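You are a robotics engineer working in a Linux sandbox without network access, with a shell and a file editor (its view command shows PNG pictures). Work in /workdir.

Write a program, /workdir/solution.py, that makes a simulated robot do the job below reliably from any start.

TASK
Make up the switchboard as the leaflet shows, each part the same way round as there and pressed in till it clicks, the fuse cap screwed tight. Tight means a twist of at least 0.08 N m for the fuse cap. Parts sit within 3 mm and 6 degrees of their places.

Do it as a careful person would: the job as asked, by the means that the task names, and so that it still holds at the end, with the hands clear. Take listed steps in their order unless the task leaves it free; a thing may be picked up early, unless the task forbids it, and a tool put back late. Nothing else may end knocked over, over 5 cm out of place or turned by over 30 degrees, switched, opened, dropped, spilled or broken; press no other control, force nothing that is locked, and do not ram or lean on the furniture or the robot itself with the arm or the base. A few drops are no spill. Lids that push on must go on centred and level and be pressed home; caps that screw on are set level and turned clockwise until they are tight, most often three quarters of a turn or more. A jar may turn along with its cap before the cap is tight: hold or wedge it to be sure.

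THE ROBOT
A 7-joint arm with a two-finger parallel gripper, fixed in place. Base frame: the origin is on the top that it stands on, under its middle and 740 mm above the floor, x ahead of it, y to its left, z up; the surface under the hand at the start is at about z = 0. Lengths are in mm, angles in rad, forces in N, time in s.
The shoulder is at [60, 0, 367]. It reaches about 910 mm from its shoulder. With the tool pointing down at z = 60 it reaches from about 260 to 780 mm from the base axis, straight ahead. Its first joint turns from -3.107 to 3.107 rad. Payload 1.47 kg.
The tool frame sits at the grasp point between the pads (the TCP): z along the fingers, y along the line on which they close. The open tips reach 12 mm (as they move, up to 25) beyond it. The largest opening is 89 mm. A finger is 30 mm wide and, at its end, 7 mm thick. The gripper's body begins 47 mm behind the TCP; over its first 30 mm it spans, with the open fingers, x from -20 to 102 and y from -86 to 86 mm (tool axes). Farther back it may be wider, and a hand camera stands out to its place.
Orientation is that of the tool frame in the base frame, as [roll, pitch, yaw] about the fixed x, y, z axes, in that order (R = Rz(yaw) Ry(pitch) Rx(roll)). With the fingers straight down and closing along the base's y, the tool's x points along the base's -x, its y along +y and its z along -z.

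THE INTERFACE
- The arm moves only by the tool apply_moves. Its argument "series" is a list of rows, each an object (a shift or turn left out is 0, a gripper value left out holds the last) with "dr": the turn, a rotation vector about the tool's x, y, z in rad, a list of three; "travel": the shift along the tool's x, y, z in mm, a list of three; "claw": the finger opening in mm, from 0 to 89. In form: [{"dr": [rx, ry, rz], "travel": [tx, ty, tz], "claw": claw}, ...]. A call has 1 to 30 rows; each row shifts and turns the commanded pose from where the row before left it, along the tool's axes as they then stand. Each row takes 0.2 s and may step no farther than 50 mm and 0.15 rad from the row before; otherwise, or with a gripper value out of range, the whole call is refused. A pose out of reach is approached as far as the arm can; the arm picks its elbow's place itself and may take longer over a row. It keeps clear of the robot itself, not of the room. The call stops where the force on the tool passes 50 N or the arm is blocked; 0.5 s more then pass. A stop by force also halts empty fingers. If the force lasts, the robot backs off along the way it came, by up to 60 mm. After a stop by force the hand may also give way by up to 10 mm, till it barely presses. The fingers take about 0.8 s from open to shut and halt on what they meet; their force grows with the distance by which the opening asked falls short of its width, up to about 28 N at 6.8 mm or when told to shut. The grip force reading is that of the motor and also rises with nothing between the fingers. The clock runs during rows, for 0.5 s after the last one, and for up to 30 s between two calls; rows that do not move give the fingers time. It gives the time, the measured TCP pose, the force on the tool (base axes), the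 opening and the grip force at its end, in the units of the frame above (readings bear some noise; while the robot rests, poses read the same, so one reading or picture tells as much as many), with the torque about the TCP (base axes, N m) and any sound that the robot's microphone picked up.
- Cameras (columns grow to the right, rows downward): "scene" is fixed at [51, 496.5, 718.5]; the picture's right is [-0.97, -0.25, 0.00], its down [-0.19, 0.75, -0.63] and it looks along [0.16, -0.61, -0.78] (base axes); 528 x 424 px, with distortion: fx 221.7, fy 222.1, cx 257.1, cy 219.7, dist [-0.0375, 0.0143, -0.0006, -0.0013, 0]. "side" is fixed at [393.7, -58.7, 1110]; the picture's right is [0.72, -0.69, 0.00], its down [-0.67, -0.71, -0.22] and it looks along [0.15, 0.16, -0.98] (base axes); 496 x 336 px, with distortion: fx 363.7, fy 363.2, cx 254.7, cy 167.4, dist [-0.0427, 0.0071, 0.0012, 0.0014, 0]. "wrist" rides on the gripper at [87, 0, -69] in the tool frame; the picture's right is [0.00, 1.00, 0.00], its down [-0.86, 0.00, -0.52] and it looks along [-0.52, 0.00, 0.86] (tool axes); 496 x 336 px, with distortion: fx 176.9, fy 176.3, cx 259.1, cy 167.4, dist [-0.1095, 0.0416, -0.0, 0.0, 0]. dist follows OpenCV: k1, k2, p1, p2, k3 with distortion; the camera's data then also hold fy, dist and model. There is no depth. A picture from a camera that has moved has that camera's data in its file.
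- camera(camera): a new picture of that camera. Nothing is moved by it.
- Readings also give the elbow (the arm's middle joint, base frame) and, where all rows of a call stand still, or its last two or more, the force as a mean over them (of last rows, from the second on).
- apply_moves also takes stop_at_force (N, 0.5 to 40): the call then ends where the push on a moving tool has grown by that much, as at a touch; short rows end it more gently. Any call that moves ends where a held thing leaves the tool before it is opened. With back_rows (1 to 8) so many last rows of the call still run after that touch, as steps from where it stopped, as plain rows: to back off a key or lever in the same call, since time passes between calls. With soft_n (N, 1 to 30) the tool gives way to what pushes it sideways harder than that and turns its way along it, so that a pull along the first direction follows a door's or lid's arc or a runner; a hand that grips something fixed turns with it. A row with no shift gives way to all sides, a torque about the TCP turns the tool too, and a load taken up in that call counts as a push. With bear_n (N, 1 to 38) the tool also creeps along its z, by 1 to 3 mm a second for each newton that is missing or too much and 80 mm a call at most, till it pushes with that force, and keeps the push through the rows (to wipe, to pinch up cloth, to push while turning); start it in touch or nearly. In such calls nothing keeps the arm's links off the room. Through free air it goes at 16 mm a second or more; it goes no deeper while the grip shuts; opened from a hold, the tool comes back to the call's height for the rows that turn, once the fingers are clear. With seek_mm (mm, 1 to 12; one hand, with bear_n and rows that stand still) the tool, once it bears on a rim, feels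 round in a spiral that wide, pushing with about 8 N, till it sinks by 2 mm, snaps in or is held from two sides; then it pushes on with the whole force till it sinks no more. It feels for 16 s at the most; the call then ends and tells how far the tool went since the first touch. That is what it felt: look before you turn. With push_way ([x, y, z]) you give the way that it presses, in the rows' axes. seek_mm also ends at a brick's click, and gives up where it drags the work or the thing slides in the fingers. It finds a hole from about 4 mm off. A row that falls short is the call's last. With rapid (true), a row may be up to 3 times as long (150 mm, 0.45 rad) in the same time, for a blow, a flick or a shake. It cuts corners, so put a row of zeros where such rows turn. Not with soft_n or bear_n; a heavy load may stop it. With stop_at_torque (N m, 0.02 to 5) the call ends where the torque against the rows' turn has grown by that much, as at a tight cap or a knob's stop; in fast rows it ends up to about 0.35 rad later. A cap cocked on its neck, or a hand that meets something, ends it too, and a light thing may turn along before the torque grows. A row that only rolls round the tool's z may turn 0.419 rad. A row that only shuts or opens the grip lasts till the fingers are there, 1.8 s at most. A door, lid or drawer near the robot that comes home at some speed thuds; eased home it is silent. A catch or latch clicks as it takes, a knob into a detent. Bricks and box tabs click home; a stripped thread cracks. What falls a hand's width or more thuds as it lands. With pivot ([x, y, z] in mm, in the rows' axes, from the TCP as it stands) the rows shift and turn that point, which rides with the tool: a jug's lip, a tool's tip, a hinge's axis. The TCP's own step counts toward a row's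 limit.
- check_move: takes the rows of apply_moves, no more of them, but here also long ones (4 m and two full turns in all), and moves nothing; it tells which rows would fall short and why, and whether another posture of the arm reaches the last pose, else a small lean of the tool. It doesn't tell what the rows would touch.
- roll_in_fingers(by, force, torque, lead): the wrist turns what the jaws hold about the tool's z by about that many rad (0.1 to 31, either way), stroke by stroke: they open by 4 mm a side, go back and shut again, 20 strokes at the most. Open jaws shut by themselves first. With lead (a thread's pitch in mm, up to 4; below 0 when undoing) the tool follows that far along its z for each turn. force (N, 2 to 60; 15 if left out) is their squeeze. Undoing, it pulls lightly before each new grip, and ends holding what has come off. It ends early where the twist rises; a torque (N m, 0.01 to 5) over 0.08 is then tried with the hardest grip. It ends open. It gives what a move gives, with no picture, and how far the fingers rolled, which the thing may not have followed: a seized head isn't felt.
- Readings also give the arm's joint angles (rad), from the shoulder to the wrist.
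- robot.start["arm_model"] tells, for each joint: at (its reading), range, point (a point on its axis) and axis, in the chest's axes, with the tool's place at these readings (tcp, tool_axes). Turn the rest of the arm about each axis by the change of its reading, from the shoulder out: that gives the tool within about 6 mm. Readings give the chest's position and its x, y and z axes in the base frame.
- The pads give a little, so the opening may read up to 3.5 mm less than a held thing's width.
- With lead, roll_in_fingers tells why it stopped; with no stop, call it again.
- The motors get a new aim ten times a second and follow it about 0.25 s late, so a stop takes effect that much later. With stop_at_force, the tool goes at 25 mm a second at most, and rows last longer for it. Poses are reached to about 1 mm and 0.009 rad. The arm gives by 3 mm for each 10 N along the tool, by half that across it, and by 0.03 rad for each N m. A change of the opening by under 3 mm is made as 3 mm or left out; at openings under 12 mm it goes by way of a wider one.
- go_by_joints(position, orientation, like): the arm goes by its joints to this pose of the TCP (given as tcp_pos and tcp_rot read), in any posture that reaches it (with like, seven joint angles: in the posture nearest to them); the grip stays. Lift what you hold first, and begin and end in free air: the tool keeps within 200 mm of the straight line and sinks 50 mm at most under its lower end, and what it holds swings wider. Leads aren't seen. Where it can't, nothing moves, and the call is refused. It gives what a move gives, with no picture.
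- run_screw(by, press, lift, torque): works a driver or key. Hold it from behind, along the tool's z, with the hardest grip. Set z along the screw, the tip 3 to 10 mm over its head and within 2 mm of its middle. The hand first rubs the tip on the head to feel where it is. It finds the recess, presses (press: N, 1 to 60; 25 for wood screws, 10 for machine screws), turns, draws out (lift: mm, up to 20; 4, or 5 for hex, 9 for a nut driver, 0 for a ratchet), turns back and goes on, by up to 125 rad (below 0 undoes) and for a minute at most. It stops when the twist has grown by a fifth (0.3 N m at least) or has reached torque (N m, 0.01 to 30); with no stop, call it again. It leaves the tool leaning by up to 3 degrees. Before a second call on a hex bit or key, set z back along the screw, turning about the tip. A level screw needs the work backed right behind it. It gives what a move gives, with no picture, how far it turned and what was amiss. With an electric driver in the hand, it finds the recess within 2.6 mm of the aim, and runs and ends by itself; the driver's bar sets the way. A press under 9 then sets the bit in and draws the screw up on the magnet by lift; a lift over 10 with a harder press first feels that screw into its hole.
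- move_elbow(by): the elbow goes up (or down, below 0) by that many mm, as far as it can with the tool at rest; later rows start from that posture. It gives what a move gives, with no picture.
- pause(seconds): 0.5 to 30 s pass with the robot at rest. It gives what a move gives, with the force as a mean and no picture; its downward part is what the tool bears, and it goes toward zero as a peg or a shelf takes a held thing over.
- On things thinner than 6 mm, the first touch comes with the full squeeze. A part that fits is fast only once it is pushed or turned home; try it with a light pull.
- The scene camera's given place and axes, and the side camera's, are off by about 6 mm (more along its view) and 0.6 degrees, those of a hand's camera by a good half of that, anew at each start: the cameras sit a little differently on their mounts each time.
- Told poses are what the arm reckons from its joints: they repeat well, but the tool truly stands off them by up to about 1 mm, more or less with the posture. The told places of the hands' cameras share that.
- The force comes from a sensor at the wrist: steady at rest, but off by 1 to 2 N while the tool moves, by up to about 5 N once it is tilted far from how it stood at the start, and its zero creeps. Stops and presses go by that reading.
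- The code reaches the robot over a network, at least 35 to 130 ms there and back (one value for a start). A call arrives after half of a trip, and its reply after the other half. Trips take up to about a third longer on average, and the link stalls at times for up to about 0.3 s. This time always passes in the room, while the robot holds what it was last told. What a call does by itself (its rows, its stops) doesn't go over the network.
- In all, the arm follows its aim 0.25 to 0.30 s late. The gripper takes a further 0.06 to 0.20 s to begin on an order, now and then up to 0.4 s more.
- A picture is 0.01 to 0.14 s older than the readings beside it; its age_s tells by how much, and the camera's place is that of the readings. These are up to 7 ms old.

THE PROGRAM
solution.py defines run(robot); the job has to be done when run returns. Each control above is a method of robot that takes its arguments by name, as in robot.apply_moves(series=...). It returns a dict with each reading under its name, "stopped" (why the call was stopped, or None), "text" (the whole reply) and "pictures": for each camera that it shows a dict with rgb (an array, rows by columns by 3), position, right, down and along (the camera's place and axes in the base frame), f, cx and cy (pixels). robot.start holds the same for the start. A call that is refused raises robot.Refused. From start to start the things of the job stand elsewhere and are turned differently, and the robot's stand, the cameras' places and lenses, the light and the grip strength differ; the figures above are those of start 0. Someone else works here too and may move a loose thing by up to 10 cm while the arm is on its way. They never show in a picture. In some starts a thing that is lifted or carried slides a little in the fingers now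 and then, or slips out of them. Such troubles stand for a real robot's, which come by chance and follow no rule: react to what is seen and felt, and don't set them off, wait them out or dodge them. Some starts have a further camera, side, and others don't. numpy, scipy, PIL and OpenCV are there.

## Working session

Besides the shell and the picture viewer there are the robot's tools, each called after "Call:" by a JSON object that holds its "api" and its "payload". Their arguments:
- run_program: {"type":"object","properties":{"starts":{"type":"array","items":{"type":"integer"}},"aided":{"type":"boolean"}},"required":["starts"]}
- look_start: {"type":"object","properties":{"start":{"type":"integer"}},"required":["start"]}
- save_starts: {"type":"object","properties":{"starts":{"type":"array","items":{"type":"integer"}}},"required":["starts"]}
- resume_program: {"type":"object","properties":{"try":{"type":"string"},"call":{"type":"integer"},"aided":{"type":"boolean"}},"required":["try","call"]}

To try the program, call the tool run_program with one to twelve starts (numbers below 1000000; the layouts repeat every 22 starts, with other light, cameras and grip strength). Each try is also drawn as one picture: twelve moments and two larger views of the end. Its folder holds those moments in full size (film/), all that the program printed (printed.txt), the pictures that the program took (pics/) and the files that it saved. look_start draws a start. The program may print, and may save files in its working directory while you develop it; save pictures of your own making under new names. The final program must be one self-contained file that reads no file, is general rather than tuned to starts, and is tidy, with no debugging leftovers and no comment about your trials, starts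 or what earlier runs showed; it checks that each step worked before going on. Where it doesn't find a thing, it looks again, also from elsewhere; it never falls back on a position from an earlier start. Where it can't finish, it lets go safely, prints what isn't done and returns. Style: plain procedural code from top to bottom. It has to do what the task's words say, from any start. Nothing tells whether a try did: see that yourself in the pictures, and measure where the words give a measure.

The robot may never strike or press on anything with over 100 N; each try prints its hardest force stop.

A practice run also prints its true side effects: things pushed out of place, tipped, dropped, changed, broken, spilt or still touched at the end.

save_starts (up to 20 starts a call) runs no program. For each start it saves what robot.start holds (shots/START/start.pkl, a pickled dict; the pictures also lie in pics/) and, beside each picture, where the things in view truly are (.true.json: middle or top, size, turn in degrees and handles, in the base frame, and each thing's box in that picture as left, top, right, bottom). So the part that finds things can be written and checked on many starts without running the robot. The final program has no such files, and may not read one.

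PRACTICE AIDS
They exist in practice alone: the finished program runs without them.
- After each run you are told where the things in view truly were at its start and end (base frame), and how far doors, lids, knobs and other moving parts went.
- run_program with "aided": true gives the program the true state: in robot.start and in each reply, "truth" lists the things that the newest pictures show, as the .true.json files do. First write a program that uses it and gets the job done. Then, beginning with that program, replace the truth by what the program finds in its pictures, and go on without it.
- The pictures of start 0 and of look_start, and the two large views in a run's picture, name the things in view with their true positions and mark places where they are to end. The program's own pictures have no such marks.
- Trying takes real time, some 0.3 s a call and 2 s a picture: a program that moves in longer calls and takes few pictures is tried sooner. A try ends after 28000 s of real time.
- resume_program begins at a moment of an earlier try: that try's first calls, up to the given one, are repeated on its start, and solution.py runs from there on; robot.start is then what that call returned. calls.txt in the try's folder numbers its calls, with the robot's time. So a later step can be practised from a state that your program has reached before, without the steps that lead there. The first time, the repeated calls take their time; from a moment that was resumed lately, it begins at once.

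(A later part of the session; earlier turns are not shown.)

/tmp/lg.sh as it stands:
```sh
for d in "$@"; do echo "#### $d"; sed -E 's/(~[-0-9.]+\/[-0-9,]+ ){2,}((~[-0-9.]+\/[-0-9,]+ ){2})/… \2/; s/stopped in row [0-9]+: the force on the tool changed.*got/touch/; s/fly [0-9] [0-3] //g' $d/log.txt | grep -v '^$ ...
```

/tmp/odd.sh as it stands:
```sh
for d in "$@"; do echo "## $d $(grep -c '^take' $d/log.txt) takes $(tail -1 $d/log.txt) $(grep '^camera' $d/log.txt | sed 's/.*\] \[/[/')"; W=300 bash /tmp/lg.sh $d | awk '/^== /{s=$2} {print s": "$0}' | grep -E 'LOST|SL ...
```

Call:
{"api": "run_program", "payload": {"starts": [136,137,138,139,140,141,142,143,145,146,147,148]}}

```text
start 136: the program ran to its end; ended at 1408 s after 937 calls; force stops 0; side effects: none; picture: runs/039_start136/film.png
truly, at the start (base frame, mm): neutral bar middle [566.0, 19.0, 21.0], turned 162.0 degrees; earth bar middle [639.0, -82.0, 21.0], turned -45.0 degrees; grey grid middle [407.0, 146.0, 26.0], turned -45.0 degrees; indicator lamp middle [310.0, 71.0, 29.0], turned -45.0 degrees; fuse holder middle [665.0, -40.0, 30.0], turned -103.0 degrees; light switch middle [385.0, -4.0, 30.0], turned -45.0 degrees; light switch middle [272.0, 108.0, 30.0], turned -45.0 degrees; light switch middle [641.0, -256.0, 30.0], turned 19.0 degrees; bell push middle [693.0, -313.0, 30.0], turned -45.0 degrees; fan regulator middle [272.0, -1.0, 32.0], turned -45.0 degrees; socket module middle [326.0, -56.0, 28.0], turned -45.0 degrees; socket module middle [536.0, -387.0, 16.0], turned 58.0 degrees; charger module middle [566.0, -296.0, 28.0], turned -45.0 degrees; power switch middle [347.0, 33.0, 30.0], turned -45.0 degrees; power switch middle [731.0, -366.0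, 30.0], turned 43.0 degrees; gold face plate middle [768.0, -215.0, 28.0], turned -45.0 degrees
truly, at the end (base frame, mm): neutral bar middle [463.0, -90.0, 25.0], turned 135.0 degrees; earth bar middle [534.0, -160.0, 25.0], turned -45.0 degrees; grey grid middle [498.0, -125.0, 59.0], turned -45.0 degrees; indicator lamp middle [464.0, -43.0, 61.0], turned -45.0 degrees; fuse holder middle [481.0, -59.0, 62.0], turned -45.0 degrees; light switch middle [514.0, -92.0, 62.0], turned -45.0 degrees; light switch middle [531.0, -109.0, 62.0], turned -45.0 degrees; light switch middle [498.0, -76.0, 61.0], turned -45.0 degrees; bell push middle [547.0, -126.0, 62.0], turned -45.0 degrees; fan regulator middle [572.0, -151.0, 63.0], turned -45.0 degrees; socket module middle [424.0, -99.0, 59.0], turned -45.0 degrees; socket module middle [474.0, -149.0, 59.0], turned -45.0 degrees; charger module middle [524.0, -199.0, 59.0], turned -45.0 degrees; power switch middle [449.0, -124.0, 62.0], turned -45.0 degrees; power switch middle [499.0, -174.0, 62.0], turned -45.0 degrees; gold face plate middle [498.0, -125.0, 69.0], turned -45.0 degrees
fitted 19

start 137: the program ran to its end; ended at 1164 s after 818 calls; force stops 0; side effects: none; picture: runs/039_start137/film.png
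truly, at the start (base frame, mm): neutral bar middle [689.0, -63.0, 21.0], turned -63.0 degrees; earth bar middle [639.0, -82.0, 21.0], turned -45.0 degrees; grey grid middle [407.0, 146.0, 26.0], turned -45.0 degrees; indicator lamp middle [310.0, 71.0, 29.0], turned -45.0 degrees; fuse holder middle [525.0, 23.0, 30.0], turned 130.0 degrees; light switch middle [385.0, -4.0, 30.0], turned -45.0 degrees; light switch middle [228.0, 184.0, 25.0], turned -138.0 degrees; light switch middle [635.0, -272.0, 30.0], turned -6.0 degrees; bell push middle [693.0, -313.0, 30.0], turned -45.0 degrees; fan regulator middle [363.0, -186.0, 26.0], turned -144.0 degrees; socket module middle [326.0, -56.0, 28.0], turned -45.0 degrees; socket module middle [604.0, -354.0, 28.0], turned -126.0 degrees; charger module middle [441.0, -280.0, 16.0], turned 113.0 degrees; power switch middle [347.0, 33.0, 30.0], turned -45.0 degrees; power switch middle [769.0, -376.0, 30.0], turned -154.0 degrees; gold face plate middle [768.0, -215.0, 28.0], turned -45.0 degrees
truly, at the end (base frame, mm): neutral bar middle [463.0, -89.0, 25.0], turned -45.0 degrees; earth bar middle [533.0, -160.0, 25.0], turned -45.0 degrees; grey grid middle [498.0, -125.0, 59.0], turned -45.0 degrees; indicator lamp middle [464.0, -42.0, 61.0], turned -45.0 degrees; fuse holder middle [481.0, -59.0, 62.0], turned 135.0 degrees; light switch middle [514.0, -92.0, 61.0], turned -45.0 degrees; light switch middle [531.0, -109.0, 61.0], turned -45.0 degrees; light switch middle [498.0, -76.0, 62.0], turned -46.0 degrees; bell push middle [547.0, -126.0, 62.0], turned -45.0 degrees; fan regulator middle [572.0, -151.0, 63.0], turned -45.0 degrees; socket module middle [424.0, -99.0, 59.0], turned -45.0 degrees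; socket module middle [474.0, -149.0, 59.0], turned -45.0 degrees; charger module middle [523.0, -199.0, 59.0], turned 135.0 degrees; power switch middle [449.0, -123.0, 61.0], turned -45.0 degrees; power switch middle [499.0, -173.0, 62.0], turned -45.0 degrees; gold face plate middle [498.0, -125.0, 69.0], turned -45.0 degrees
fitted 19

start 138: the program ran to its end; ended at 1156 s after 772 calls; force stops 0; side effects: none; picture: runs/039_start138/film.png
truly, at the start (base frame, mm): neutral bar middle [547.0, -13.0, 21.0], turned 170.0 degrees; earth bar middle [646.0, -93.0, 21.0], turned 147.0 degrees; grey grid middle [407.0, 146.0, 26.0], turned -45.0 degrees; indicator lamp middle [310.0, 71.0, 29.0], turned -45.0 degrees; fuse holder middle [674.0, -30.0, 30.0], turned 35.0 degrees; light switch middle [385.0, -4.0, 30.0], turned -45.0 degrees; light switch middle [272.0, 108.0, 30.0], turned -45.0 degrees; light switch middle [655.0, -275.0, 30.0], turned -45.0 degrees; bell push middle [693.0, -313.0, 30.0], turned -45.0 degrees; fan regulator middle [382.0, -236.0, 20.0], turned 156.0 degrees; socket module middle [311.0, -25.0, 28.0], turned 129.0 degrees; socket module middle [547.0, -414.0, 16.0], turned 111.0 degrees; charger module middle [505.0, -331.0, 22.0], turned 6.0 degrees; power switch middle [347.0, 33.0, 30.0], turned -45.0 degrees; power switch middle [730.0, -350.0, 30.0], turned -45.0 degrees; gold face plate middle [768.0, -215.0, 28.0], turned -45.0 degrees
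truly, at the end (base frame, mm): neutral bar middle [463.0, -90.0, 25.0], turned 135.0 degrees; earth bar middle [533.0, -160.0, 25.0], turned 135.0 degrees; grey grid middle [498.0, -125.0, 59.0], turned -45.0 degrees; indicator lamp middle [464.0, -43.0, 61.0], turned -45.0 degrees; fuse holder middle [481.0, -60.0, 61.0], turned 135.0 degrees; light switch middle [514.0, -93.0, 62.0], turned -45.0 degrees; light switch middle [531.0, -109.0, 62.0], turned -45.0 degrees; light switch middle [497.0, -76.0, 62.0], turned -45.0 degrees; bell push middle [547.0, -126.0, 62.0], turned -45.0 degrees; fan regulator middle [572.0, -151.0, 63.0], turned -45.0 degrees; socket module middle [474.0, -149.0, 59.0], turned -45.0 degrees; socket module middle [424.0, -99.0, 59.0], turned -45.0 degrees; charger module middle [524.0, -199.0, 59.0], turned -45.0 degrees; power switch middle [449.0, -124.0, 62.0], turned -45.0 degrees; power switch middle [499.0, -174.0, 62.0], turned -45.0 degrees; gold face plate middle [498.0, -125.0, 69.0], turned -45.0 degrees
fitted 19

start 139: the program ran to its end; ended at 1237 s after 809 calls; force stops 0; side effects: none; picture: runs/039_start139/film.png
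truly, at the start (base frame, mm): neutral bar middle [698.0, -52.0, 21.0], turned 140.0 degrees; earth bar middle [556.0, 42.0, 21.0], turned 141.0 degrees; grey grid middle [407.0, 146.0, 26.0], turned -45.0 degrees; indicator lamp middle [310.0, 71.0, 29.0], turned -45.0 degrees; fuse holder middle [607.0, -252.0, 30.0], turned 55.0 degrees; light switch middle [385.0, -4.0, 30.0], turned -45.0 degrees; light switch middle [272.0, 108.0, 30.0], turned -45.0 degrees; light switch middle [655.0, -275.0, 30.0], turned -45.0 degrees; bell push middle [693.0, -313.0, 30.0], turned -45.0 degrees; fan regulator middle [272.0, -1.0, 32.0], turned -45.0 degrees; socket module middle [354.0, -206.0, 16.0], turned 41.0 degrees; socket module middle [621.0, -351.0, 28.0], turned -45.0 degrees; charger module middle [402.0, -271.0, 16.0], turned -117.0 degrees; power switch middle [347.0, 33.0, 30.0], turned -45.0 degrees; power switch middle [759.0, -378.0, 30.0], turned -14.0 degrees; gold face plate middle [768.0, -215.0, 28.0], turned -45.0 degrees
truly, at the end (base frame, mm): neutral bar middle [463.0, -89.0, 25.0], turned 134.0 degrees; earth bar middle [534.0, -160.0, 25.0], turned 134.0 degrees; grey grid middle [499.0, -125.0, 59.0], turned -45.0 degrees; indicator lamp middle [465.0, -42.0, 61.0], turned -45.0 degrees; fuse holder middle [481.0, -59.0, 61.0], turned -45.0 degrees; light switch middle [514.0, -92.0, 62.0], turned -45.0 degrees; light switch middle [531.0, -109.0, 61.0], turned -45.0 degrees; light switch middle [498.0, -76.0, 62.0], turned -45.0 degrees; bell push middle [548.0, -126.0, 62.0], turned -45.0 degrees; fan regulator middle [572.0, -151.0, 63.0], turned -45.0 degrees; socket module middle [474.0, -149.0, 59.0], turned -45.0 degrees;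 socket module middle [425.0, -99.0, 59.0], turned -46.0 degrees; charger module middle [524.0, -199.0, 59.0], turned -45.0 degrees; power switch middle [450.0, -124.0, 62.0], turned -45.0 degrees; power switch middle [499.0, -174.0, 62.0], turned -45.0 degrees; gold face plate middle [499.0, -125.0, 69.0], turned -45.0 degrees
fitted 19

start 140: the program ran to its end; ended at 1232 s after 808 calls; force stops 0; side effects: none; picture: runs/039_start140/film.png
truly, at the start (base frame, mm): neutral bar middle [437.0, 387.0, 21.0], turned 52.0 degrees; earth bar middle [567.0, 322.0, 21.0], turned 2.0 degrees; grey grid middle [235.0, 341.0, 26.0], turned 0.0 degrees; indicator lamp middle [219.0, 219.0, 29.0], turned 0.0 degrees; fuse holder middle [655.0, 219.0, 30.0], turned 0.0 degrees; light switch middle [335.0, 234.0, 30.0], turned 87.0 degrees; light switch middle [166.0, 219.0, 30.0], turned 0.0 degrees; light switch middle [531.0, 367.0, 30.0], turned -128.0 degrees; bell push middle [728.0, 215.0, 30.0], turned 120.0 degrees; fan regulator middle [243.0, 141.0, 32.0], turned 0.0 degrees; socket module middle [332.0, 149.0, 28.0], turned 78.0 degrees; socket module middle [797.0, 74.0, 21.0], turned 165.0 degrees; charger module middle [624.0, 76.0, 16.0], turned 88.0 degrees; power switch middle [272.0, 219.0, 30.0], turned 0.0 degrees; power switch middle [862.0, 240.0, 30.0], turned 91.0 degrees; gold face plate middle [745.0, 341.0, 28.0], turned 0.0 degrees
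truly, at the end (base frame, mm): neutral bar middle [441.0, 214.0, 25.0], turned 0.0 degrees; earth bar middle [541.0, 214.0, 25.0], turned 0.0 degrees; grey grid middle [491.0, 214.0, 59.0], turned 0.0 degrees; indicator lamp middle [409.0, 248.0, 61.0], turned 0.0 degrees; fuse holder middle [432.0, 248.0, 62.0], turned 0.0 degrees; light switch middle [503.0, 248.0, 62.0], turned 0.0 degrees; light switch middle [456.0, 248.0, 61.0], turned -1.0 degrees; light switch middle [479.0, 248.0, 62.0], turned 0.0 degrees; bell push middle [526.0, 248.0, 62.0], turned 0.0 degrees; fan regulator middle [562.0, 247.0, 63.0], turned 0.0 degrees; socket module middle [420.0, 180.0, 59.0], turned 0.0 degrees; socket module middle [491.0, 180.0, 59.0], turned 0.0 degrees; charger module middle [561.0, 179.0, 59.0], turned 0.0 degrees; power switch middle [456.0, 180.0, 61.0], turned 0.0 degrees; power switch middle [526.0, 180.0, 62.0], turned 0.0 degrees; gold face plate middle [491.0, 214.0, 69.0], turned 0.0 degrees
fitted 19

start 141: the program ran to its end; ended at 1204 s after 787 calls; force stops 0; side effects: none; picture: runs/039_start141/film.png
truly, at the start (base frame, mm): neutral bar middle [448.0, 90.0, 21.0], turned -22.0 degrees; earth bar middle [614.0, -22.0, 21.0], turned -130.0 degrees; grey grid middle [337.0, 216.0, 26.0], turned -45.0 degrees; indicator lamp middle [239.0, 141.0, 29.0], turned -45.0 degrees; fuse holder middle [547.0, -167.0, 30.0], turned -45.0 degrees; light switch middle [305.0, 56.0, 30.0], turned 170.0 degrees; light switch middle [202.0, 179.0, 30.0], turned -45.0 degrees; light switch middle [585.0, -204.0, 30.0], turned -45.0 degrees; bell push middle [622.0, -242.0, 30.0], turned -45.0 degrees; fan regulator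 middle [201.0, 69.0, 32.0], turned -45.0 degrees; socket module middle [255.0, 15.0, 28.0], turned -45.0 degrees; socket module middle [552.0, -370.0, 22.0], turned 56.0 degrees; charger module middle [361.0, -231.0, 16.0], turned -177.0 degrees; power switch middle [276.0, 104.0, 30.0], turned -45.0 degrees; power switch middle [714.0, -343.0, 24.0], turned -102.0 degrees; gold face plate middle [697.0, -144.0, 28.0], turned -45.0 degrees
truly, at the end (base frame, mm): neutral bar middle [392.0, -19.0, 25.0], turned -45.0 degrees; earth bar middle [462.0, -89.0, 25.0], turned -45.0 degrees; grey grid middle [427.0, -54.0, 59.0], turned -45.0 degrees; indicator lamp middle [393.0, 29.0, 61.0], turned -45.0 degrees; fuse holder middle [409.0, 12.0, 62.0], turned -45.0 degrees; light switch middle [443.0, -22.0, 61.0], turned -46.0 degrees; light switch middle [459.0, -38.0, 62.0], turned -45.0 degrees; light switch middle [426.0, -5.0, 62.0], turned -46.0 degrees; bell push middle [476.0, -55.0, 62.0], turned -45.0 degrees; fan regulator middle [501.0, -80.0, 63.0], turned -45.0 degrees; socket module middle [353.0, -28.0, 59.0], turned -45.0 degrees; socket module middle [403.0, -78.0, 59.0], turned -45.0 degrees; charger module middle [453.0, -128.0, 59.0], turned 135.0 degrees; power switch middle [378.0, -53.0, 61.0], turned -44.0 degrees; power switch middle [428.0, -103.0, 61.0], turned -45.0 degrees; gold face plate middle [427.0, -54.0, 69.0], turned -45.0 degrees
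fitted 19

start 142: the program ran to its end; ended at 1254 s after 806 calls; force stops 0; side effects: none; picture: runs/039_start142/film.png
truly, at the start (base frame, mm): neutral bar middle [492.0, 55.0, 21.0], turned 146.0 degrees; earth bar middle [581.0, 3.0, 21.0], turned -23.0 degrees; grey grid middle [337.0, 216.0, 26.0], turned -45.0 degrees; indicator lamp middle [239.0, 141.0, 29.0], turned -45.0 degrees; fuse holder middle [547.0, -167.0, 30.0], turned -45.0 degrees; light switch middle [314.0, 66.0, 30.0], turned -45.0 degrees; light switch middle [202.0, 179.0, 30.0], turned -45.0 degrees; light switch middle [600.0, 47.0, 30.0], turned -137.0 degrees; bell push middle [585.0, -225.0, 30.0], turned -153.0 degrees; fan regulator middle [318.0, -136.0, 26.0], turned 142.0 degrees; socket module middle [255.0, 15.0, 28.0], turned -45.0 degrees; socket module middle [653.0, -401.0, 24.0], turned 100.0 degrees; charger module middle [488.0, -211.0, 28.0], turned -116.0 degrees; power switch middle [276.0, 104.0, 30.0], turned -45.0 degrees; power switch middle [663.0, -313.0, 30.0], turned 88.0 degrees; gold face plate middle [697.0, -144.0, 28.0], turned -45.0 degrees
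truly, at the end (base frame, mm): neutral bar middle [392.0, -18.0, 25.0], turned 135.0 degrees; earth bar middle [463.0, -89.0, 25.0], turned -45.0 degrees; grey grid middle [427.0, -54.0, 59.0], turned -45.0 degrees; indicator lamp middle [394.0, 29.0, 61.0], turned -45.0 degrees; fuse holder middle [410.0, 12.0, 62.0], turned -45.0 degrees; light switch middle [427.0, -5.0, 61.0], turned -46.0 degrees; light switch middle [460.0, -38.0, 61.0], turned -45.0 degrees; light switch middle [444.0, -21.0, 61.0], turned -45.0 degrees; bell push middle [477.0, -55.0, 61.0], turned -45.0 degrees; fan regulator middle [501.0, -80.0, 63.0], turned -45.0 degrees; socket module middle [354.0, -28.0, 59.0], turned -45.0 degrees; socket module middle [403.0, -78.0, 59.0], turned -45.0 degrees; charger module middle [453.0, -128.0, 59.0], turned -46.0 degrees; power switch middle [428.0, -103.0, 62.0], turned -45.0 degrees; power switch middle [378.0, -53.0, 62.0], turned -45.0 degrees; gold face plate middle [427.0, -54.0, 69.0], turned -45.0 degrees
fitted 19

start 143: the program ran to its end; ended at 1251 s after 836 calls; force stops 0; side effects: none; picture: runs/039_start143/film.png
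truly, at the start (base frame, mm): neutral bar middle [387.0, -401.0, 21.0], turned -28.0 degrees; earth bar middle [443.0, -407.0, 21.0], turned 74.0 degrees; grey grid middle [391.0, -85.0, 26.0], turned -90.0 degrees; indicator lamp middle [273.0, 93.0, 22.0], turned 170.0 degrees; fuse holder middle [269.0, -505.0, 30.0], turned -90.0 degrees; light switch middle [269.0, -175.0, 30.0], turned -90.0 degrees; light switch middle [269.0, -16.0, 30.0], turned -90.0 degrees; light switch middle [269.0, -558.0, 30.0], turned -90.0 degrees; bell push middle [272.0, -647.0, 30.0], turned -26.0 degrees; fan regulator middle [199.0, -176.0, 32.0], turned 53.0 degrees; socket module middle [101.0, -390.0, 16.0], turned 134.0 degrees; socket module middle [120.0, -547.0, 16.0], turned 73.0 degrees; charger module middle [116.0, -297.0, 16.0], turned -4.0 degrees; power switch middle [269.0, -122.0, 30.0], turned -90.0 degrees; power switch middle [219.0, -773.0, 11.0], turned 32.0 degrees; gold face plate middle [391.0, -595.0, 28.0], turned -90.0 degrees
truly, at the end (base frame, mm): neutral bar middle [264.0, -291.0, 25.0], turned -91.0 degrees; earth bar middle [264.0, -391.0, 25.0], turned 90.0 degrees; grey grid middle [264.0, -341.0, 59.0], turned -90.0 degrees; indicator lamp middle [299.0, -259.0, 61.0], turned 90.0 degrees; fuse holder middle [298.0, -282.0, 61.0], turned -90.0 degrees; light switch middle [298.0, -329.0, 61.0], turned -91.0 degrees; light switch middle [298.0, -353.0, 61.0], turned -90.0 degrees; light switch middle [299.0, -306.0, 61.0], turned -90.0 degrees; bell push middle [298.0, -376.0, 61.0], turned -90.0 degrees; fan regulator middle [298.0, -411.0, 63.0], turned -90.0 degrees; socket module middle [230.0, -340.0, 59.0], turned -90.0 degrees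; socket module middle [231.0, -270.0, 59.0], turned -90.0 degrees; charger module middle [230.0, -411.0, 59.0], turned -90.0 degrees; power switch middle [231.0, -305.0, 61.0], turned -90.0 degrees; power switch middle [230.0, -376.0, 62.0], turned -90.0 degrees; gold face plate middle [264.0, -341.0, 69.0], turned -90.0 degrees
fitted 19

start 145: the program ran to its end; ended at 1138 s after 761 calls; force stops 0; side effects: none; picture: runs/039_start145/film.png
truly, at the start (base frame, mm): neutral bar middle [566.0, 60.0, 21.0], turned -39.0 degrees; earth bar middle [605.0, -56.0, 21.0], turned 138.0 degrees; grey grid middle [407.0, 146.0, 26.0], turned -45.0 degrees; indicator lamp middle [310.0, 71.0, 29.0], turned -45.0 degrees; fuse holder middle [674.0, -57.0, 30.0], turned 130.0 degrees; light switch middle [385.0, -4.0, 30.0], turned -45.0 degrees; light switch middle [211.0, 207.0, 11.0], turned -27.0 degrees; light switch middle [655.0, -275.0, 30.0], turned -45.0 degrees; bell push middle [693.0, -313.0, 30.0], turned -45.0 degrees; fan regulator middle [406.0, -194.0, 32.0], turned -47.0 degrees; socket module middle [326.0, -56.0, 28.0], turned -45.0 degrees; socket module middle [563.0, -348.0, 28.0], turned -138.0 degrees; charger module middle [476.0, -312.0, 16.0], turned -142.0 degrees; power switch middle [347.0, 33.0, 30.0], turned -45.0 degrees; power switch middle [730.0, -350.0, 30.0], turned -45.0 degrees; gold face plate middle [768.0, -215.0, 28.0], turned -45.0 degrees
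truly, at the end (base frame, mm): neutral bar middle [463.0, -89.0, 25.0], turned -45.0 degrees; earth bar middle [533.0, -160.0, 25.0], turned 135.0 degrees; grey grid middle [498.0, -125.0, 59.0], turned -45.0 degrees; indicator lamp middle [464.0, -42.0, 60.0], turned -45.0 degrees; fuse holder middle [481.0, -59.0, 61.0], turned 135.0 degrees; light switch middle [514.0, -92.0, 61.0], turned -45.0 degrees; light switch middle [530.0, -109.0, 62.0], turned -45.0 degrees; light switch middle [498.0, -76.0, 62.0], turned -46.0 degrees; bell push middle [547.0, -125.0, 62.0], turned -45.0 degrees; fan regulator middle [572.0, -151.0, 63.0], turned -45.0 degrees; socket module middle [424.0, -99.0, 59.0], turned -45.0 degrees; socket module middle [474.0, -149.0, 59.0], turned -45.0 degrees; charger module middle [523.0, -199.0, 59.0], turned 135.0 degrees; power switch middle [449.0, -123.0, 61.0], turned -45.0 degrees; power switch middle [498.0, -174.0, 62.0], turned -45.0 degrees; gold face plate middle [498.0, -125.0, 69.0], turned -45.0 degrees
fitted 19

start 146: the program ran to its end; ended at 1078 s after 754 calls; force stops 0; side effects: none; picture: runs/039_start146/film.png
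truly, at the start (base frame, mm): neutral bar middle [514.0, 32.0, 21.0], turned 124.0 degrees; earth bar middle [609.0, -74.0, 21.0], turned -45.0 degrees; grey grid middle [407.0, 146.0, 26.0], turned -45.0 degrees; indicator lamp middle [310.0, 71.0, 29.0], turned -45.0 degrees; fuse holder middle [618.0, -238.0, 30.0], turned -45.0 degrees; light switch middle [385.0, -4.0, 30.0], turned -45.0 degrees; light switch middle [272.0, 108.0, 30.0], turned -45.0 degrees; light switch middle [655.0, -275.0, 30.0], turned -45.0 degrees; bell push middle [693.0, -313.0, 30.0], turned -45.0 degrees; fan regulator middle [272.0, -1.0, 32.0], turned -45.0 degrees; socket module middle [326.0, -56.0, 28.0], turned -45.0 degrees; socket module middle [572.0, -357.0, 28.0], turned 14.0 degrees; charger module middle [430.0, -266.0, 16.0], turned 172.0 degrees; power switch middle [347.0, 33.0, 30.0], turned -45.0 degrees; power switch middle [743.0, -371.0, 30.0], turned 90.0 degrees; gold face plate middle [768.0, -215.0, 28.0], turned -45.0 degrees
truly, at the end (base frame, mm): neutral bar middle [463.0, -89.0, 25.0], turned 134.0 degrees; earth bar middle [533.0, -160.0, 25.0], turned -46.0 degrees; grey grid middle [498.0, -125.0, 59.0], turned -45.0 degrees; indicator lamp middle [465.0, -42.0, 61.0], turned -46.0 degrees; fuse holder middle [481.0, -59.0, 62.0], turned -45.0 degrees; light switch middle [514.0, -92.0, 62.0], turned -45.0 degrees; light switch middle [531.0, -109.0, 61.0], turned -46.0 degrees; light switch middle [498.0, -75.0, 61.0], turned -45.0 degrees; bell push middle [547.0, -126.0, 61.0], turned -45.0 degrees; fan regulator middle [572.0, -151.0, 63.0], turned -45.0 degrees; socket module middle [424.0, -98.0, 59.0], turned -46.0 degrees; socket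 module middle [474.0, -148.0, 59.0], turned -45.0 degrees; charger module middle [523.0, -199.0, 59.0], turned 135.0 degrees; power switch middle [449.0, -123.0, 62.0], turned -45.0 degrees; power switch middle [499.0, -173.0, 61.0], turned -45.0 degrees; gold face plate middle [498.0, -125.0, 69.0], turned -45.0 degrees
fitted 19

start 147: the program ran to its end; ended at 1068 s after 735 calls; force stops 0; side effects: none; picture: runs/039_start147/film.png
truly, at the start (base frame, mm): neutral bar middle [522.0, 18.0, 21.0], turned 171.0 degrees; earth bar middle [645.0, -10.0, 21.0], turned -53.0 degrees; grey grid middle [407.0, 146.0, 26.0], turned -45.0 degrees; indicator lamp middle [310.0, 71.0, 29.0], turned -45.0 degrees; fuse holder middle [604.0, -242.0, 30.0], turned -14.0 degrees; light switch middle [385.0, -4.0, 30.0], turned -45.0 degrees; light switch middle [272.0, 108.0, 30.0], turned -45.0 degrees; light switch middle [655.0, -275.0, 30.0], turned -45.0 degrees; bell push middle [693.0, -313.0, 30.0], turned -45.0 degrees; fan regulator middle [272.0, -1.0, 32.0], turned -45.0 degrees; socket module middle [326.0, -56.0, 28.0], turned -45.0 degrees; socket module middle [631.0, -462.0, 16.0], turned -120.0 degrees; charger module middle [512.0, -380.0, 16.0], turned -171.0 degrees; power switch middle [347.0, 33.0, 30.0], turned -45.0 degrees; power switch middle [730.0, -350.0, 30.0], turned -45.0 degrees; gold face plate middle [768.0, -215.0, 28.0], turned -45.0 degrees
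truly, at the end (base frame, mm): neutral bar middle [463.0, -89.0, 25.0], turned 135.0 degrees; earth bar middle [533.0, -160.0, 25.0], turned -45.0 degrees; grey grid middle [498.0, -125.0, 59.0], turned -45.0 degrees; indicator lamp middle [464.0, -42.0, 60.0], turned -45.0 degrees; fuse holder middle [481.0, -59.0, 61.0], turned -45.0 degrees; light switch middle [514.0, -92.0, 61.0], turned -45.0 degrees; light switch middle [531.0, -109.0, 61.0], turned -45.0 degrees; light switch middle [498.0, -75.0, 62.0], turned -45.0 degrees; bell push middle [547.0, -126.0, 62.0], turned -45.0 degrees; fan regulator middle [572.0, -151.0, 63.0], turned -45.0 degrees; socket module middle [424.0, -99.0, 59.0], turned -45.0 degrees; socket module middle [474.0, -149.0, 59.0], turned -45.0 degrees; charger module middle [524.0, -199.0, 59.0], turned 135.0 degrees; power switch middle [449.0, -123.0, 61.0], turned -45.0 degrees; power switch middle [499.0, -173.0, 61.0], turned -45.0 degrees; gold face plate middle [498.0, -125.0, 69.0], turned -45.0 degrees
fitted 19

start 148: the program ran to its end; ended at 1136 s after 767 calls; force stops 0; side effects: none; picture: runs/039_start148/film.png
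truly, at the start (base frame, mm): neutral bar middle [566.0, -29.0, 21.0], turned -22.0 degrees; earth bar middle [639.0, -82.0, 21.0], turned -45.0 degrees; grey grid middle [407.0, 146.0, 26.0], turned -45.0 degrees; indicator lamp middle [310.0, 71.0, 29.0], turned -45.0 degrees; fuse holder middle [618.0, -238.0, 30.0], turned -45.0 degrees; light switch middle [385.0, -4.0, 30.0], turned -45.0 degrees; light switch middle [272.0, 108.0, 30.0], turned -45.0 degrees; light switch middle [662.0, -42.0, 30.0], turned 124.0 degrees; bell push middle [693.0, -313.0, 30.0], turned -45.0 degrees; fan regulator middle [272.0, -1.0, 32.0], turned -45.0 degrees; socket module middle [423.0, -211.0, 28.0], turned 47.0 degrees; socket module middle [607.0, -467.0, 16.0], turned 85.0 degrees; charger module middle [519.0, -351.0, 16.0], turned -140.0 degrees; power switch middle [536.0, 40.0, 30.0], turned -117.0 degrees; power switch middle [738.0, -374.0, 30.0], turned 80.0 degrees; gold face plate middle [768.0, -215.0, 28.0], turned -45.0 degrees
truly, at the end (base frame, mm): neutral bar middle [463.0, -90.0, 25.0], turned -45.0 degrees; earth bar middle [533.0, -161.0, 25.0], turned -46.0 degrees; grey grid middle [498.0, -125.0, 59.0], turned -45.0 degrees; indicator lamp middle [465.0, -43.0, 61.0], turned -45.0 degrees; fuse holder middle [481.0, -60.0, 61.0], turned -45.0 degrees; light switch middle [498.0, -76.0, 62.0], turned -45.0 degrees; light switch middle [514.0, -93.0, 62.0], turned -45.0 degrees; light switch middle [531.0, -109.0, 61.0], turned -45.0 degrees; bell push middle [547.0, -126.0, 62.0], turned -45.0 degrees; fan regulator middle [572.0, -151.0, 63.0], turned -45.0 degrees; socket module middle [424.0, -99.0, 59.0], turned -45.0 degrees; socket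 module middle [474.0, -149.0, 59.0], turned -45.0 degrees; charger module middle [524.0, -199.0, 59.0], turned 134.0 degrees; power switch middle [449.0, -124.0, 62.0], turned -45.0 degrees; power switch middle [499.0, -174.0, 61.0], turned -45.0 degrees; gold face plate middle [498.0, -125.0, 69.0], turned -45.0 degrees
fitted 19
```

```bash
cd /workdir; C=170 bash /tmp/odd.sh runs/039_* | grep -v 'thumb lift 1\.' | head -120; for r in runs/039_*; do echo "$r $(grep -o 'rolled [0-9.]*' $r/log.txt | tail -1) $(grep -o 'torque asked for[^]]*' $r/log.txt | tail -1| cut -c1-60)"; done
```

```text
## runs/039_start136 27 takes END t=1408 real 2209 
: closer [ 363. -158.    7.]
: #12 #13 closer [-34.   0.  22.]
: #14 #15 closer [-60.   0.  22.]
: #16 #17 closer [-326.  -26.   19.]
: #18 #19 closer [-96. -56.  22.]
2: #29 grip 0.35 0.62 SLID [-0.3 -0.3  1.4] [ 0. -2. -0.] floor -1.5 probe 3.5 True thumb 1.2 … ~4.0/-5,1,20 ~2.9/-6,2,23 click
6: #37 grip 0.04 0.59 SLID [-0.8 -1.6  5.6] [ 0. -0. -0.] board 0.79 [-0.3  0.5] -0.05 floor 0.5 probe 16.0 False … ~4.3/-4,1,16 ~-0.2/-2,1,12 click
17: [stop: the held thing left the tool; the commanded pose is now the measured one] [heard: thud] LOST knob 0.0 [ 129. -104.  170.]
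17:     moved 4.0 0.8° t0
18: hunt fuse cap
18: #91 #92 #93 #94 #95 #96 #97 #98 #99 #100 #101 inspect fuse cap {}
18: #102 #103 #104 closer [ 363. -158.    7.]
18: #105 #106 #107 #108 #109 closer [ 363. -157.    7.]
18: #110 #111 hunt fuse cap
18: #124 grip -0.25 0.84 SLID [-4.5 -0.3  0.8] [-0. -1.  0.] set down [-0.1  0.   1.1] touch
18: #129 grip -0.49 0.84 SLID [-2.7  0.3 -0.5] [0. 2. 0.] set down [-0.3 -0.3 -0.5] touch
18:     moved 6.1 1.9° t0
## runs/039_start137 26 takes END t=1164 real 1998 [1.08 1.09 1.12] 19
13: #50 inspect power switch {}
15: [stop: stopped in row 4: the held thing left the tool; the commanded pose is now the measured one] LOST face plate 0.0 [254. 128.  75.]
18:     moved 4.5 3.7° t0
## runs/039_start138 25 takes END t=1156 real 1989 [0.96 0.95 0.96] 19
7: #28 inspect light switch {}
## runs/039_start139 26 takes END t=1237 real 2034 [0.97 0.96 0.98] 19
5: #25 grip -0.10 0.60 SLID [-1.2 -0.1  4.9] [ 0. -1. -0.] board 0.77 [-0.1 -0. ] -0.12 floor 1.5 probe 19.9 True seek 12.9 [-1.1 -0.2] … ~3.6/-4,1,13 ~0.3/-3,1,10 no cli
11: [stop: the held thing left the tool; the commanded pose is now the measured one] LOST socket 0.0 [  11. -152.  127.]
12: #53 grip 0.30 0.56 SLID [-1.6  0.7 -0.9] [ 0. -0.  1.] board 0.80 [2.6 1.1] -0.06 floor 7.5 probe 22.7 True seek 7.0 [3.3 0.3] no click
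18: #76 #77 inspect fuse cap {}
## runs/039_start140 24 takes END t=1232 real 2129 
: closer [ 133. -138.    7.]
2: #31 grip 0.39 0.80 SLID [-1.3  0.2  3.3] [-0. -4. -0.] floor -1.5 probe 2.0 True thumb 1.4 … ~3.9/-6,-2,19 ~2.9/-5,-3,21 click
11: [stop: the held thing left the tool; the commanded pose is now the measured one] [heard: thud] LOST socket 5.0 [ 181. -204.  188.]
14: refused [ 0.27  1.25  0.01  1.   -1.01  0.22 -1.96] [ 0.14  0.41  0.    1.73  0.75  0.38 -0.86] it found no way there; nothing moved
14: refused [ 0.09  0.41  0.06  1.74  0.71  0.37 -0.84] [0.01 0.37 0.   2.47 2.51 0.54 0.25] it found no way there; nothing moved
17: #86 grip -0.05 0.58 SLID [-0.7  0.1 -1.7] [-2.  4.  0.] board 0.86 [ 0.6 -0.1] -0.02 floor -0.5 probe 5.9 True seek 1.8 [-1.3 -0.1] thumb 1.7 … ~4.2/-5,-2,16 ~3.3/-4,
## runs/039_start141 26 takes END t=1204 real 2094 [0.95 0.9  0.88] 19
## runs/039_start142 26 takes END t=1254 real 2157 [0.95 0.91 0.91] 19
8: #40 inspect bell push {}
18:     moved 17.9 180.0° t0
## runs/039_start143 29 takes END t=1251 real 2037 [1.15 1.09 1.06] 19
14:     moved 8.8 19.1° t84
   width grasp True [-0.  -0.2  0.2] 49.6 of 45.0
   width grasp True [-0.5 -0.4  1.1] 49.6 of 45.0
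   width grasp True [-0.2  0.2 -0.3] 49.6 of 45.0
## runs/039_start145 24 takes END t=1138 real 2030 [0.99 0.96 0.98] 19
0: #12 inspect neutral bar {}
## runs/039_start146 24 takes END t=1078 real 1847 [1.03 0.97 0.95] 19
11: #47 inspect socket {}
   width grasp True [-0.  -0.1  0.1] 0.0 of 45.0
## runs/039_start147 23 takes END t=1068 real 1883 [0.92 1.   1.09] 19
## runs/039_start148 24 takes END t=1136 real 2000 [0.99 0.96 0.95] 19
runs/039_start136 rolled 12.375 torque asked for
runs/039_start137 rolled 12.043 torque asked for
runs/039_start138 rolled 12.357 torque asked for
runs/039_start139 rolled 12.357 torque asked for
runs/039_start140 rolled 12.357 torque asked for
runs/039_start141 rolled 11.467 torque asked for
runs/039_start142 rolled 11.502 torque asked for
runs/039_start143 rolled 12.375 torque asked for
runs/039_start145 rolled 12.549 torque asked for
runs/039_start146 rolled 12.375 torque asked for
runs/039_start147 rolled 12.357 torque asked for
runs/039_start148 rolled 12.375 torque asked for
```

View /workdir/runs/039_start143/film.png

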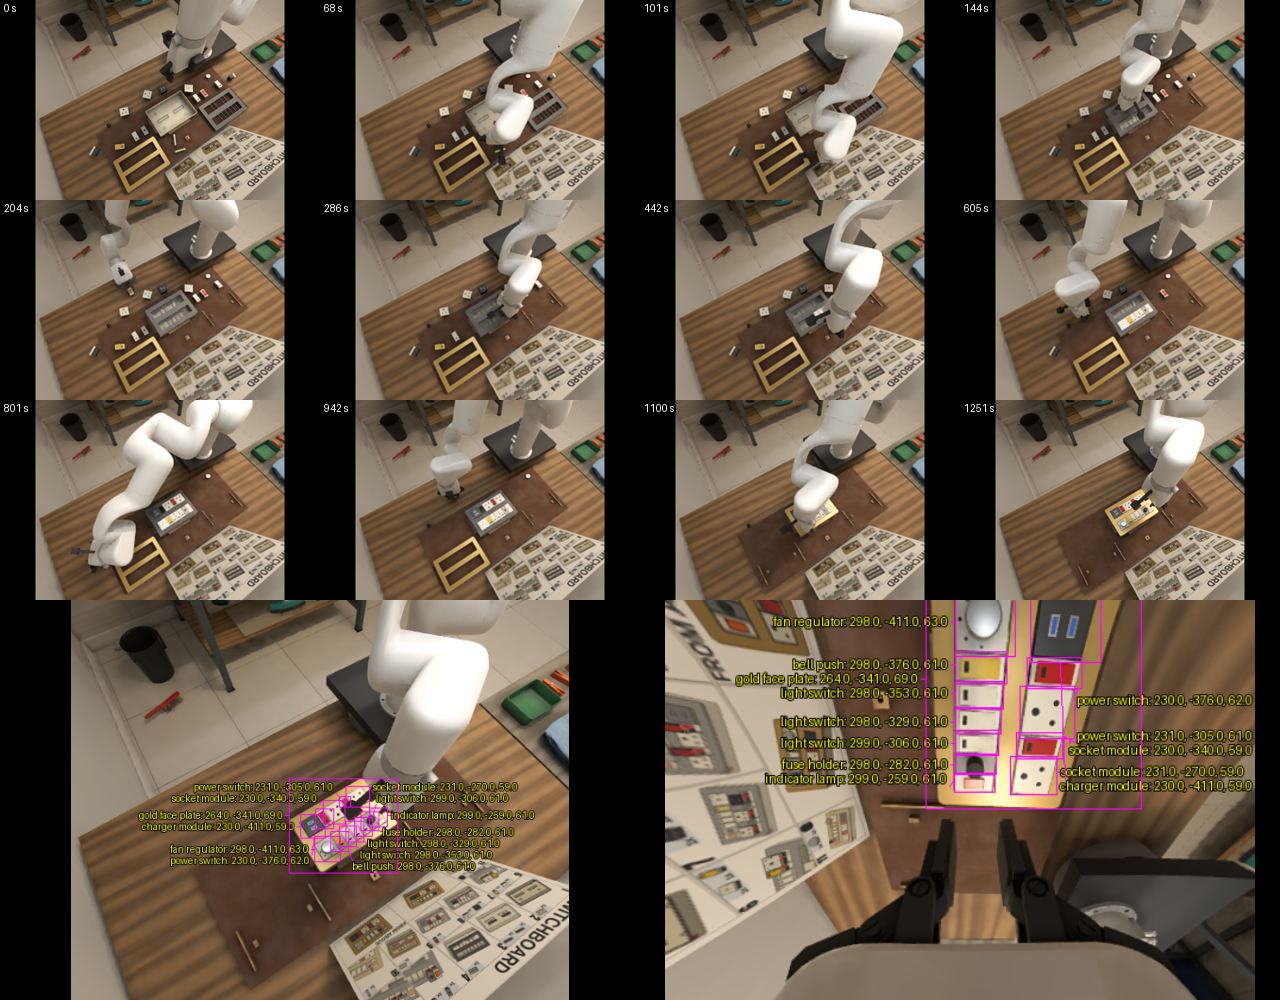

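```bash
cd /workdir; W=230 bash /tmp/lg.sh runs/039_start136 | sed -n '1,12p;/== 17/,$p'; W=230 bash /tmp/lg.sh runs/039_start139 | sed -n '/== 11/,/== 14/p';  W=230 bash /tmp/lg.sh runs/039_start143 | sed -n '/== 14/,/== 15/p'
```

```text
#### runs/039_start136
#0 kit match 64.1199
#1 #2 #3 box share 1.0 [ 4.97359812e+02 -1.23485734e+02 -5.28623184e-06] -0.7843050615000087
#4 #5 #6 #7 #8 #9 #10 #11 grid scatter 0 share 0.96
face plate scatter 0 share 0.97
closer [ 363. -158.    7.]
#12 #13 closer [-34.   0.  22.]
#14 #15 closer [-60.   0.  22.]
#16 #17 closer [-326.  -26.   19.]
#18 #19 closer [-96. -56.  22.]
#20 #21 camera [-3.99  1.54 -0.34  0.44  0.4   0.32] [1.   0.91 0.85] 18
grid -254,127 t0 | face plate 255,127 t0 | fuse 0,149 t0 | socket 213,-158 t0 | fan regulator -247,-72 t0 | socket -170,-73 t0 | charger 170,-72 t0 | light switch -165,5 t0 | power switch -217,5 t0 | lamp -270,5 t0 | light switch 
== 17 knob t=944.4 real 1664
#70 #71 inspect knob {'knob': 1.66}
    moved 1.0 5.5° t0
take knob stage 0 cost 1.8 lean 18 open 57
#72 inspect knob {'knob': 1.65}
    moved 0.4 1.8° t0
grasp True [-0.2 -0.9  0.1] 29.9 of 29.6
#73 grip 0.55 0.56  [ 0.  -0.3 -1.1] [ 0.  1. -1.] set down [ 0.6 -0.3  0.8] touch
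#74 inspect knob {'knob': 1.4}
    moved 1.5 3.3° t0
take knob fit cost -0.3 lean 0 open 57
#75 inspect knob {'knob': 1.75}
    moved 0.2 0.2° t0
grasp True [-0.5 -0.6 -0.6] 29.6 of 29.6
[stop: the held thing left the tool; the commanded pose is now the measured one] [heard: thud] LOST knob 0.0 [ 129. -104.  170.]
missed knob
#76 #77 #78 #79 #80 inspect knob {'knob': 1.53}
    moved 0.5 2.1° t179
take knob stage 90 cost 7.0 lean 64 open 57
#81 inspect knob {'knob': 1.53}
    moved 0.7 3.1° t179
grasp True [ 0.1 -0.4  0.3] 29.1 of 29.6
#82 grip 0.75 0.78  [ 0.4  0.1 -1.5] [ 0.  3. -0.] set down [0.4 0.4 0.5] touch
#83 inspect knob {'knob': 1.39}
    moved 1.8 0.2° t90
#84 #85 inspect knob {'knob': 1.49}
    moved 2.5 0.1° t90
take knob stage 11 cost 2.2 lean 18 open 57
#86 inspect knob {'knob': 1.49}
    moved 1.1 4.2° t89
grasp True [-0.6  0.1 -0.7] 29.9 of 29.6
#87 grip 0.59 0.61  [-1.2  0.2  1.9] [-0.  2. -0.] set down [-0.2  0.1  1. ] touch
#88 inspect knob {'knob': 1.67}
    moved 4.0 0.8° t0
take knob fit cost -0.3 lean 0 open 57
#89 inspect knob {'knob': 1.73}
    moved 0.7 0.4° t0
grasp True [-0.5  0.2  0.3] 29.9 of 29.6
#90 grip 0.53 0.56  [ 0.3 -0.3  0.4] [-1.  5. -0.] board 0.88 [0.5 1.2] -0.04 floor -1.5 probe 6.6 True seek 2.1 [ 1.1 -1.8] thumb 1.8 … ~4.4/-4,2,14 ~3.3/-6,2,16 click
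thumb lift 0.3
== 18 fuse cap t=1141.8 real 1893
hunt fuse cap
#91 #92 #93 #94 #95 #96 #97 #98 #99 #100 #101 inspect fuse cap {}
missed fuse cap
#102 #103 #104 closer [ 363. -158.    7.]
#105 #106 #107 #108 #109 closer [ 363. -157.    7.]
#110 #111 hunt fuse cap
#112 #113 #114 #115 #116 #117 #118 #119 #120 #121 #122 inspect fuse cap {'fuse cap': 1.15}
    moved 0.4 3.8° t179
take fuse cap stage 90 cost 7.5 lean 27 open 35
#123 inspect fuse cap {'fuse cap': 1.34}
    moved 0.4 3.6° t179
grasp True [-0.4  0.3 -0.8] 17.9 of 18.8
#124 grip -0.25 0.84 SLID [-4.5 -0.3  0.8] [-0. -1.  0.] set down [-0.1  0.   1.1] touch
#125 inspect fuse cap {'fuse cap': 1.54}
    moved 3.9 0.8° t89
#126 #127 inspect fuse cap {'fuse cap': 1.71}
    moved 0.8 0.7° t89
take fuse cap stage 28 cost 2.5 lean 0 open 46
#128 inspect fuse cap {'fuse cap': 1.73}
    moved 0.5 0.2° t90
grasp True [ 0.2  0.4 -1. ] 18.7 of 18.8
#129 grip -0.49 0.84 SLID [-2.7  0.3 -0.5] [0. 2. 0.] set down [-0.3 -0.3 -0.5] touch
#130 inspect fuse cap {'fuse cap': 1.54}
    moved 6.1 1.9° t0
take fuse cap fit cost -0.2 lean 0 open 46
#131 inspect fuse cap {'fuse cap': 1.72}
    moved 1.3 3.4° t0
grasp True [-0.5 -0.7  0.1] 18.7 of 18.8
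#132 grip 0.66 0.68  [-0.7  0.6  0.7] [0. 2. 0.] board 0.79 [0.7 0.4] 0.01 floor -1.0 probe 3.1 True rolled 12.008 [481.  -58.8 105.7]
[stop: the twist at the wrist rose to the torque asked for] rolled 12.375 [480.9 -58.8 105.3]
END t=1408 real 2209
== 11 socket t=585.4 real 1165
take socket fit cost 0.0 lean 0 open 62
#41 inspect socket {'socket': 1.77, 'charger': 1.31}
    moved 1.2 0.1° t0
grasp True [-0.2  0.5  0.7] 44.9 of 45.0
[stop: the held thing left the tool; the commanded pose is now the measured one] LOST socket 0.0 [  11. -152.  127.]
missed socket
#42 #43 #44 #45 #46 inspect socket {'socket': 1.54, 'charger': 1.27}
    moved 1.5 3.9° t80
take socket stage 0 cost 0.7 lean 18 open 56
#47 inspect socket {'socket': 1.53}
    moved 1.6 0.4° t80
grasp True [-0.1 -0.9 -0.6] 46.5 of 46.5
#48 grip 0.53 0.68  [-2.8 -0.9  1. ] [ 0. -3.  0.] set down [-0.   0.1  1.6] touch
#49 inspect socket {'socket': 1.81}
    moved 1.0 0.3° t0
take socket fit cost -0.1 lean 0 open 55
#50 inspect socket {'socket': 1.76, 'charger': 1.2}
    moved 0.9 0.5° t0
grasp True [-0.5  0.4  0.8] 44.9 of 45.0
#51 grip 0.59 0.59  [-0.3  0.1 -0.9] [-0. -1.  0.] board 0.65 [2.7 0.8] -0.16 floor 5.0 probe 22.0 True seek 4.7 [-2.7 -0.2] no click
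thumb 2.2 … ~4.7/-4,2,15 ~3.8/-5,2,17 click
thumb lift 0.8
== 12 charger t=710.2 real 1312
take charger fit cost 0.0 lean 0 open 62
#52 inspect charger {'charger': 1.66}
    moved 1.0 0.1° t0
grasp True [-0.2  0.6 -0.5] 44.9 of 45.0
#53 grip 0.30 0.56 SLID [-1.6  0.7 -0.9] [ 0. -0.  1.] board 0.80 [2.6 1.1] -0.06 floor 7.5 probe 22.7 True seek 7.0 [3.3 0.3] no click
thumb 1.5 … ~4.1/-5,3,15 ~3.3/-5,3,17 click
thumb lift 0.3
== 13 power switch t=757.4 real 1385
take power switch fit cost 2.2 lean 0 open 62
#54 inspect power switch {'power switch': 1.6}
    moved 0.8 0.3° t0
grasp True [ 0.2 -0.   0.3] 44.9 of 45.0
#55 grip 0.58 0.58  [-1.   0.3  0.1] [-0. -0. -0.] board 0.80 [2.6 0.3] -0.13 floor 14.5 probe 21.8 True seek 14.0 [-2.1 -0.1] no click
thumb 13.9 … ~7.9/-2,2,14 ~3.9/-1,1,10 click
thumb lift 0.9
== 14 power switch t=801.4 real 1451
== 14 power switch t=785.1 real 1439
#57 #58 inspect power switch {'power switch': 1.69}
    moved 0.6 0.2° t84
take power switch stage 90 cost 6.2 lean 45 open 73
#59 inspect power switch {'power switch': 1.65}
    moved 0.2 0.3° t84
grasp True [-0.  -0.2  0.2] 49.6 of 45.0
#60 #61 inspect power switch {'power switch': 1.68}
    moved 1.4 2.5° t84
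take power switch stage 90 cost 8.1 lean 45 open 73
#62 inspect power switch {'power switch': 1.63}
    moved 0.4 0.3° t84
grasp True [-0.5 -0.4  1.1] 49.6 of 45.0
#63 #64 inspect power switch {'power switch': 1.69}
    moved 1.1 1.1° t84
take power switch stage 90 cost 10.1 lean 45 open 73
#65 inspect power switch {'power switch': 1.62}
    moved 0.3 0.4° t84
grasp True [-0.2  0.2 -0.3] 49.6 of 45.0
#66 #67 inspect power switch {'power switch': 1.68}
    moved 0.8 2.1° t84
take power switch stage 90 cost 6.4 lean 36 open 73
#68 inspect power switch {'power switch': 1.67}
    moved 0.8 0.1° t84
grasp True [-0.  -0.1  0. ] 46.8 of 45.0
#69 grip 0.09 0.12  [ 1.1 -0.6 -1.2] [-2. -0.  2.] set down [-0.2  0.2  1. ] touch
#70 inspect power switch {'power switch': 1.63}
    moved 8.8 19.1° t84
#71 #72 inspect power switch {'power switch': 1.65}
    moved 1.0 0.2° t84
take power switch stage 0 cost 0.8 lean 18 open 62
#73 inspect power switch {'power switch': 1.61}
    moved 0.3 0.0° t84
grasp True [-0.9  0.7  0.1] 44.8 of 45.0
#74 grip 0.67 0.68  [-1.9  1.3  1.4] [0. 0. 0.] set down [ 0.1 -0.6  0.5] touch
#75 inspect power switch {'power switch': 1.72}
    moved 1.2 0.0° t0
take power switch fit cost 2.3 lean 0 open 62
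#76 inspect power switch {'power switch': 1.61}
    moved 1.3 0.0° t0
grasp True [-0.6 -0.  -0.3] 44.8 of 45.0
#77 grip 0.61 0.60  [-1.  -0.1  1.3] [ 0. -0.  0.] board 1.00 [ 1. -0.] -0.05 floor 15.0 probe 21.7 True seek 14.2 [-0.7 -0.5] no click
thumb 13.8 … ~8.1/-0,4,14 ~3.7/0,2,10 click
thumb lift 0.7
== 15 face plate t=972.9 real 1640
```

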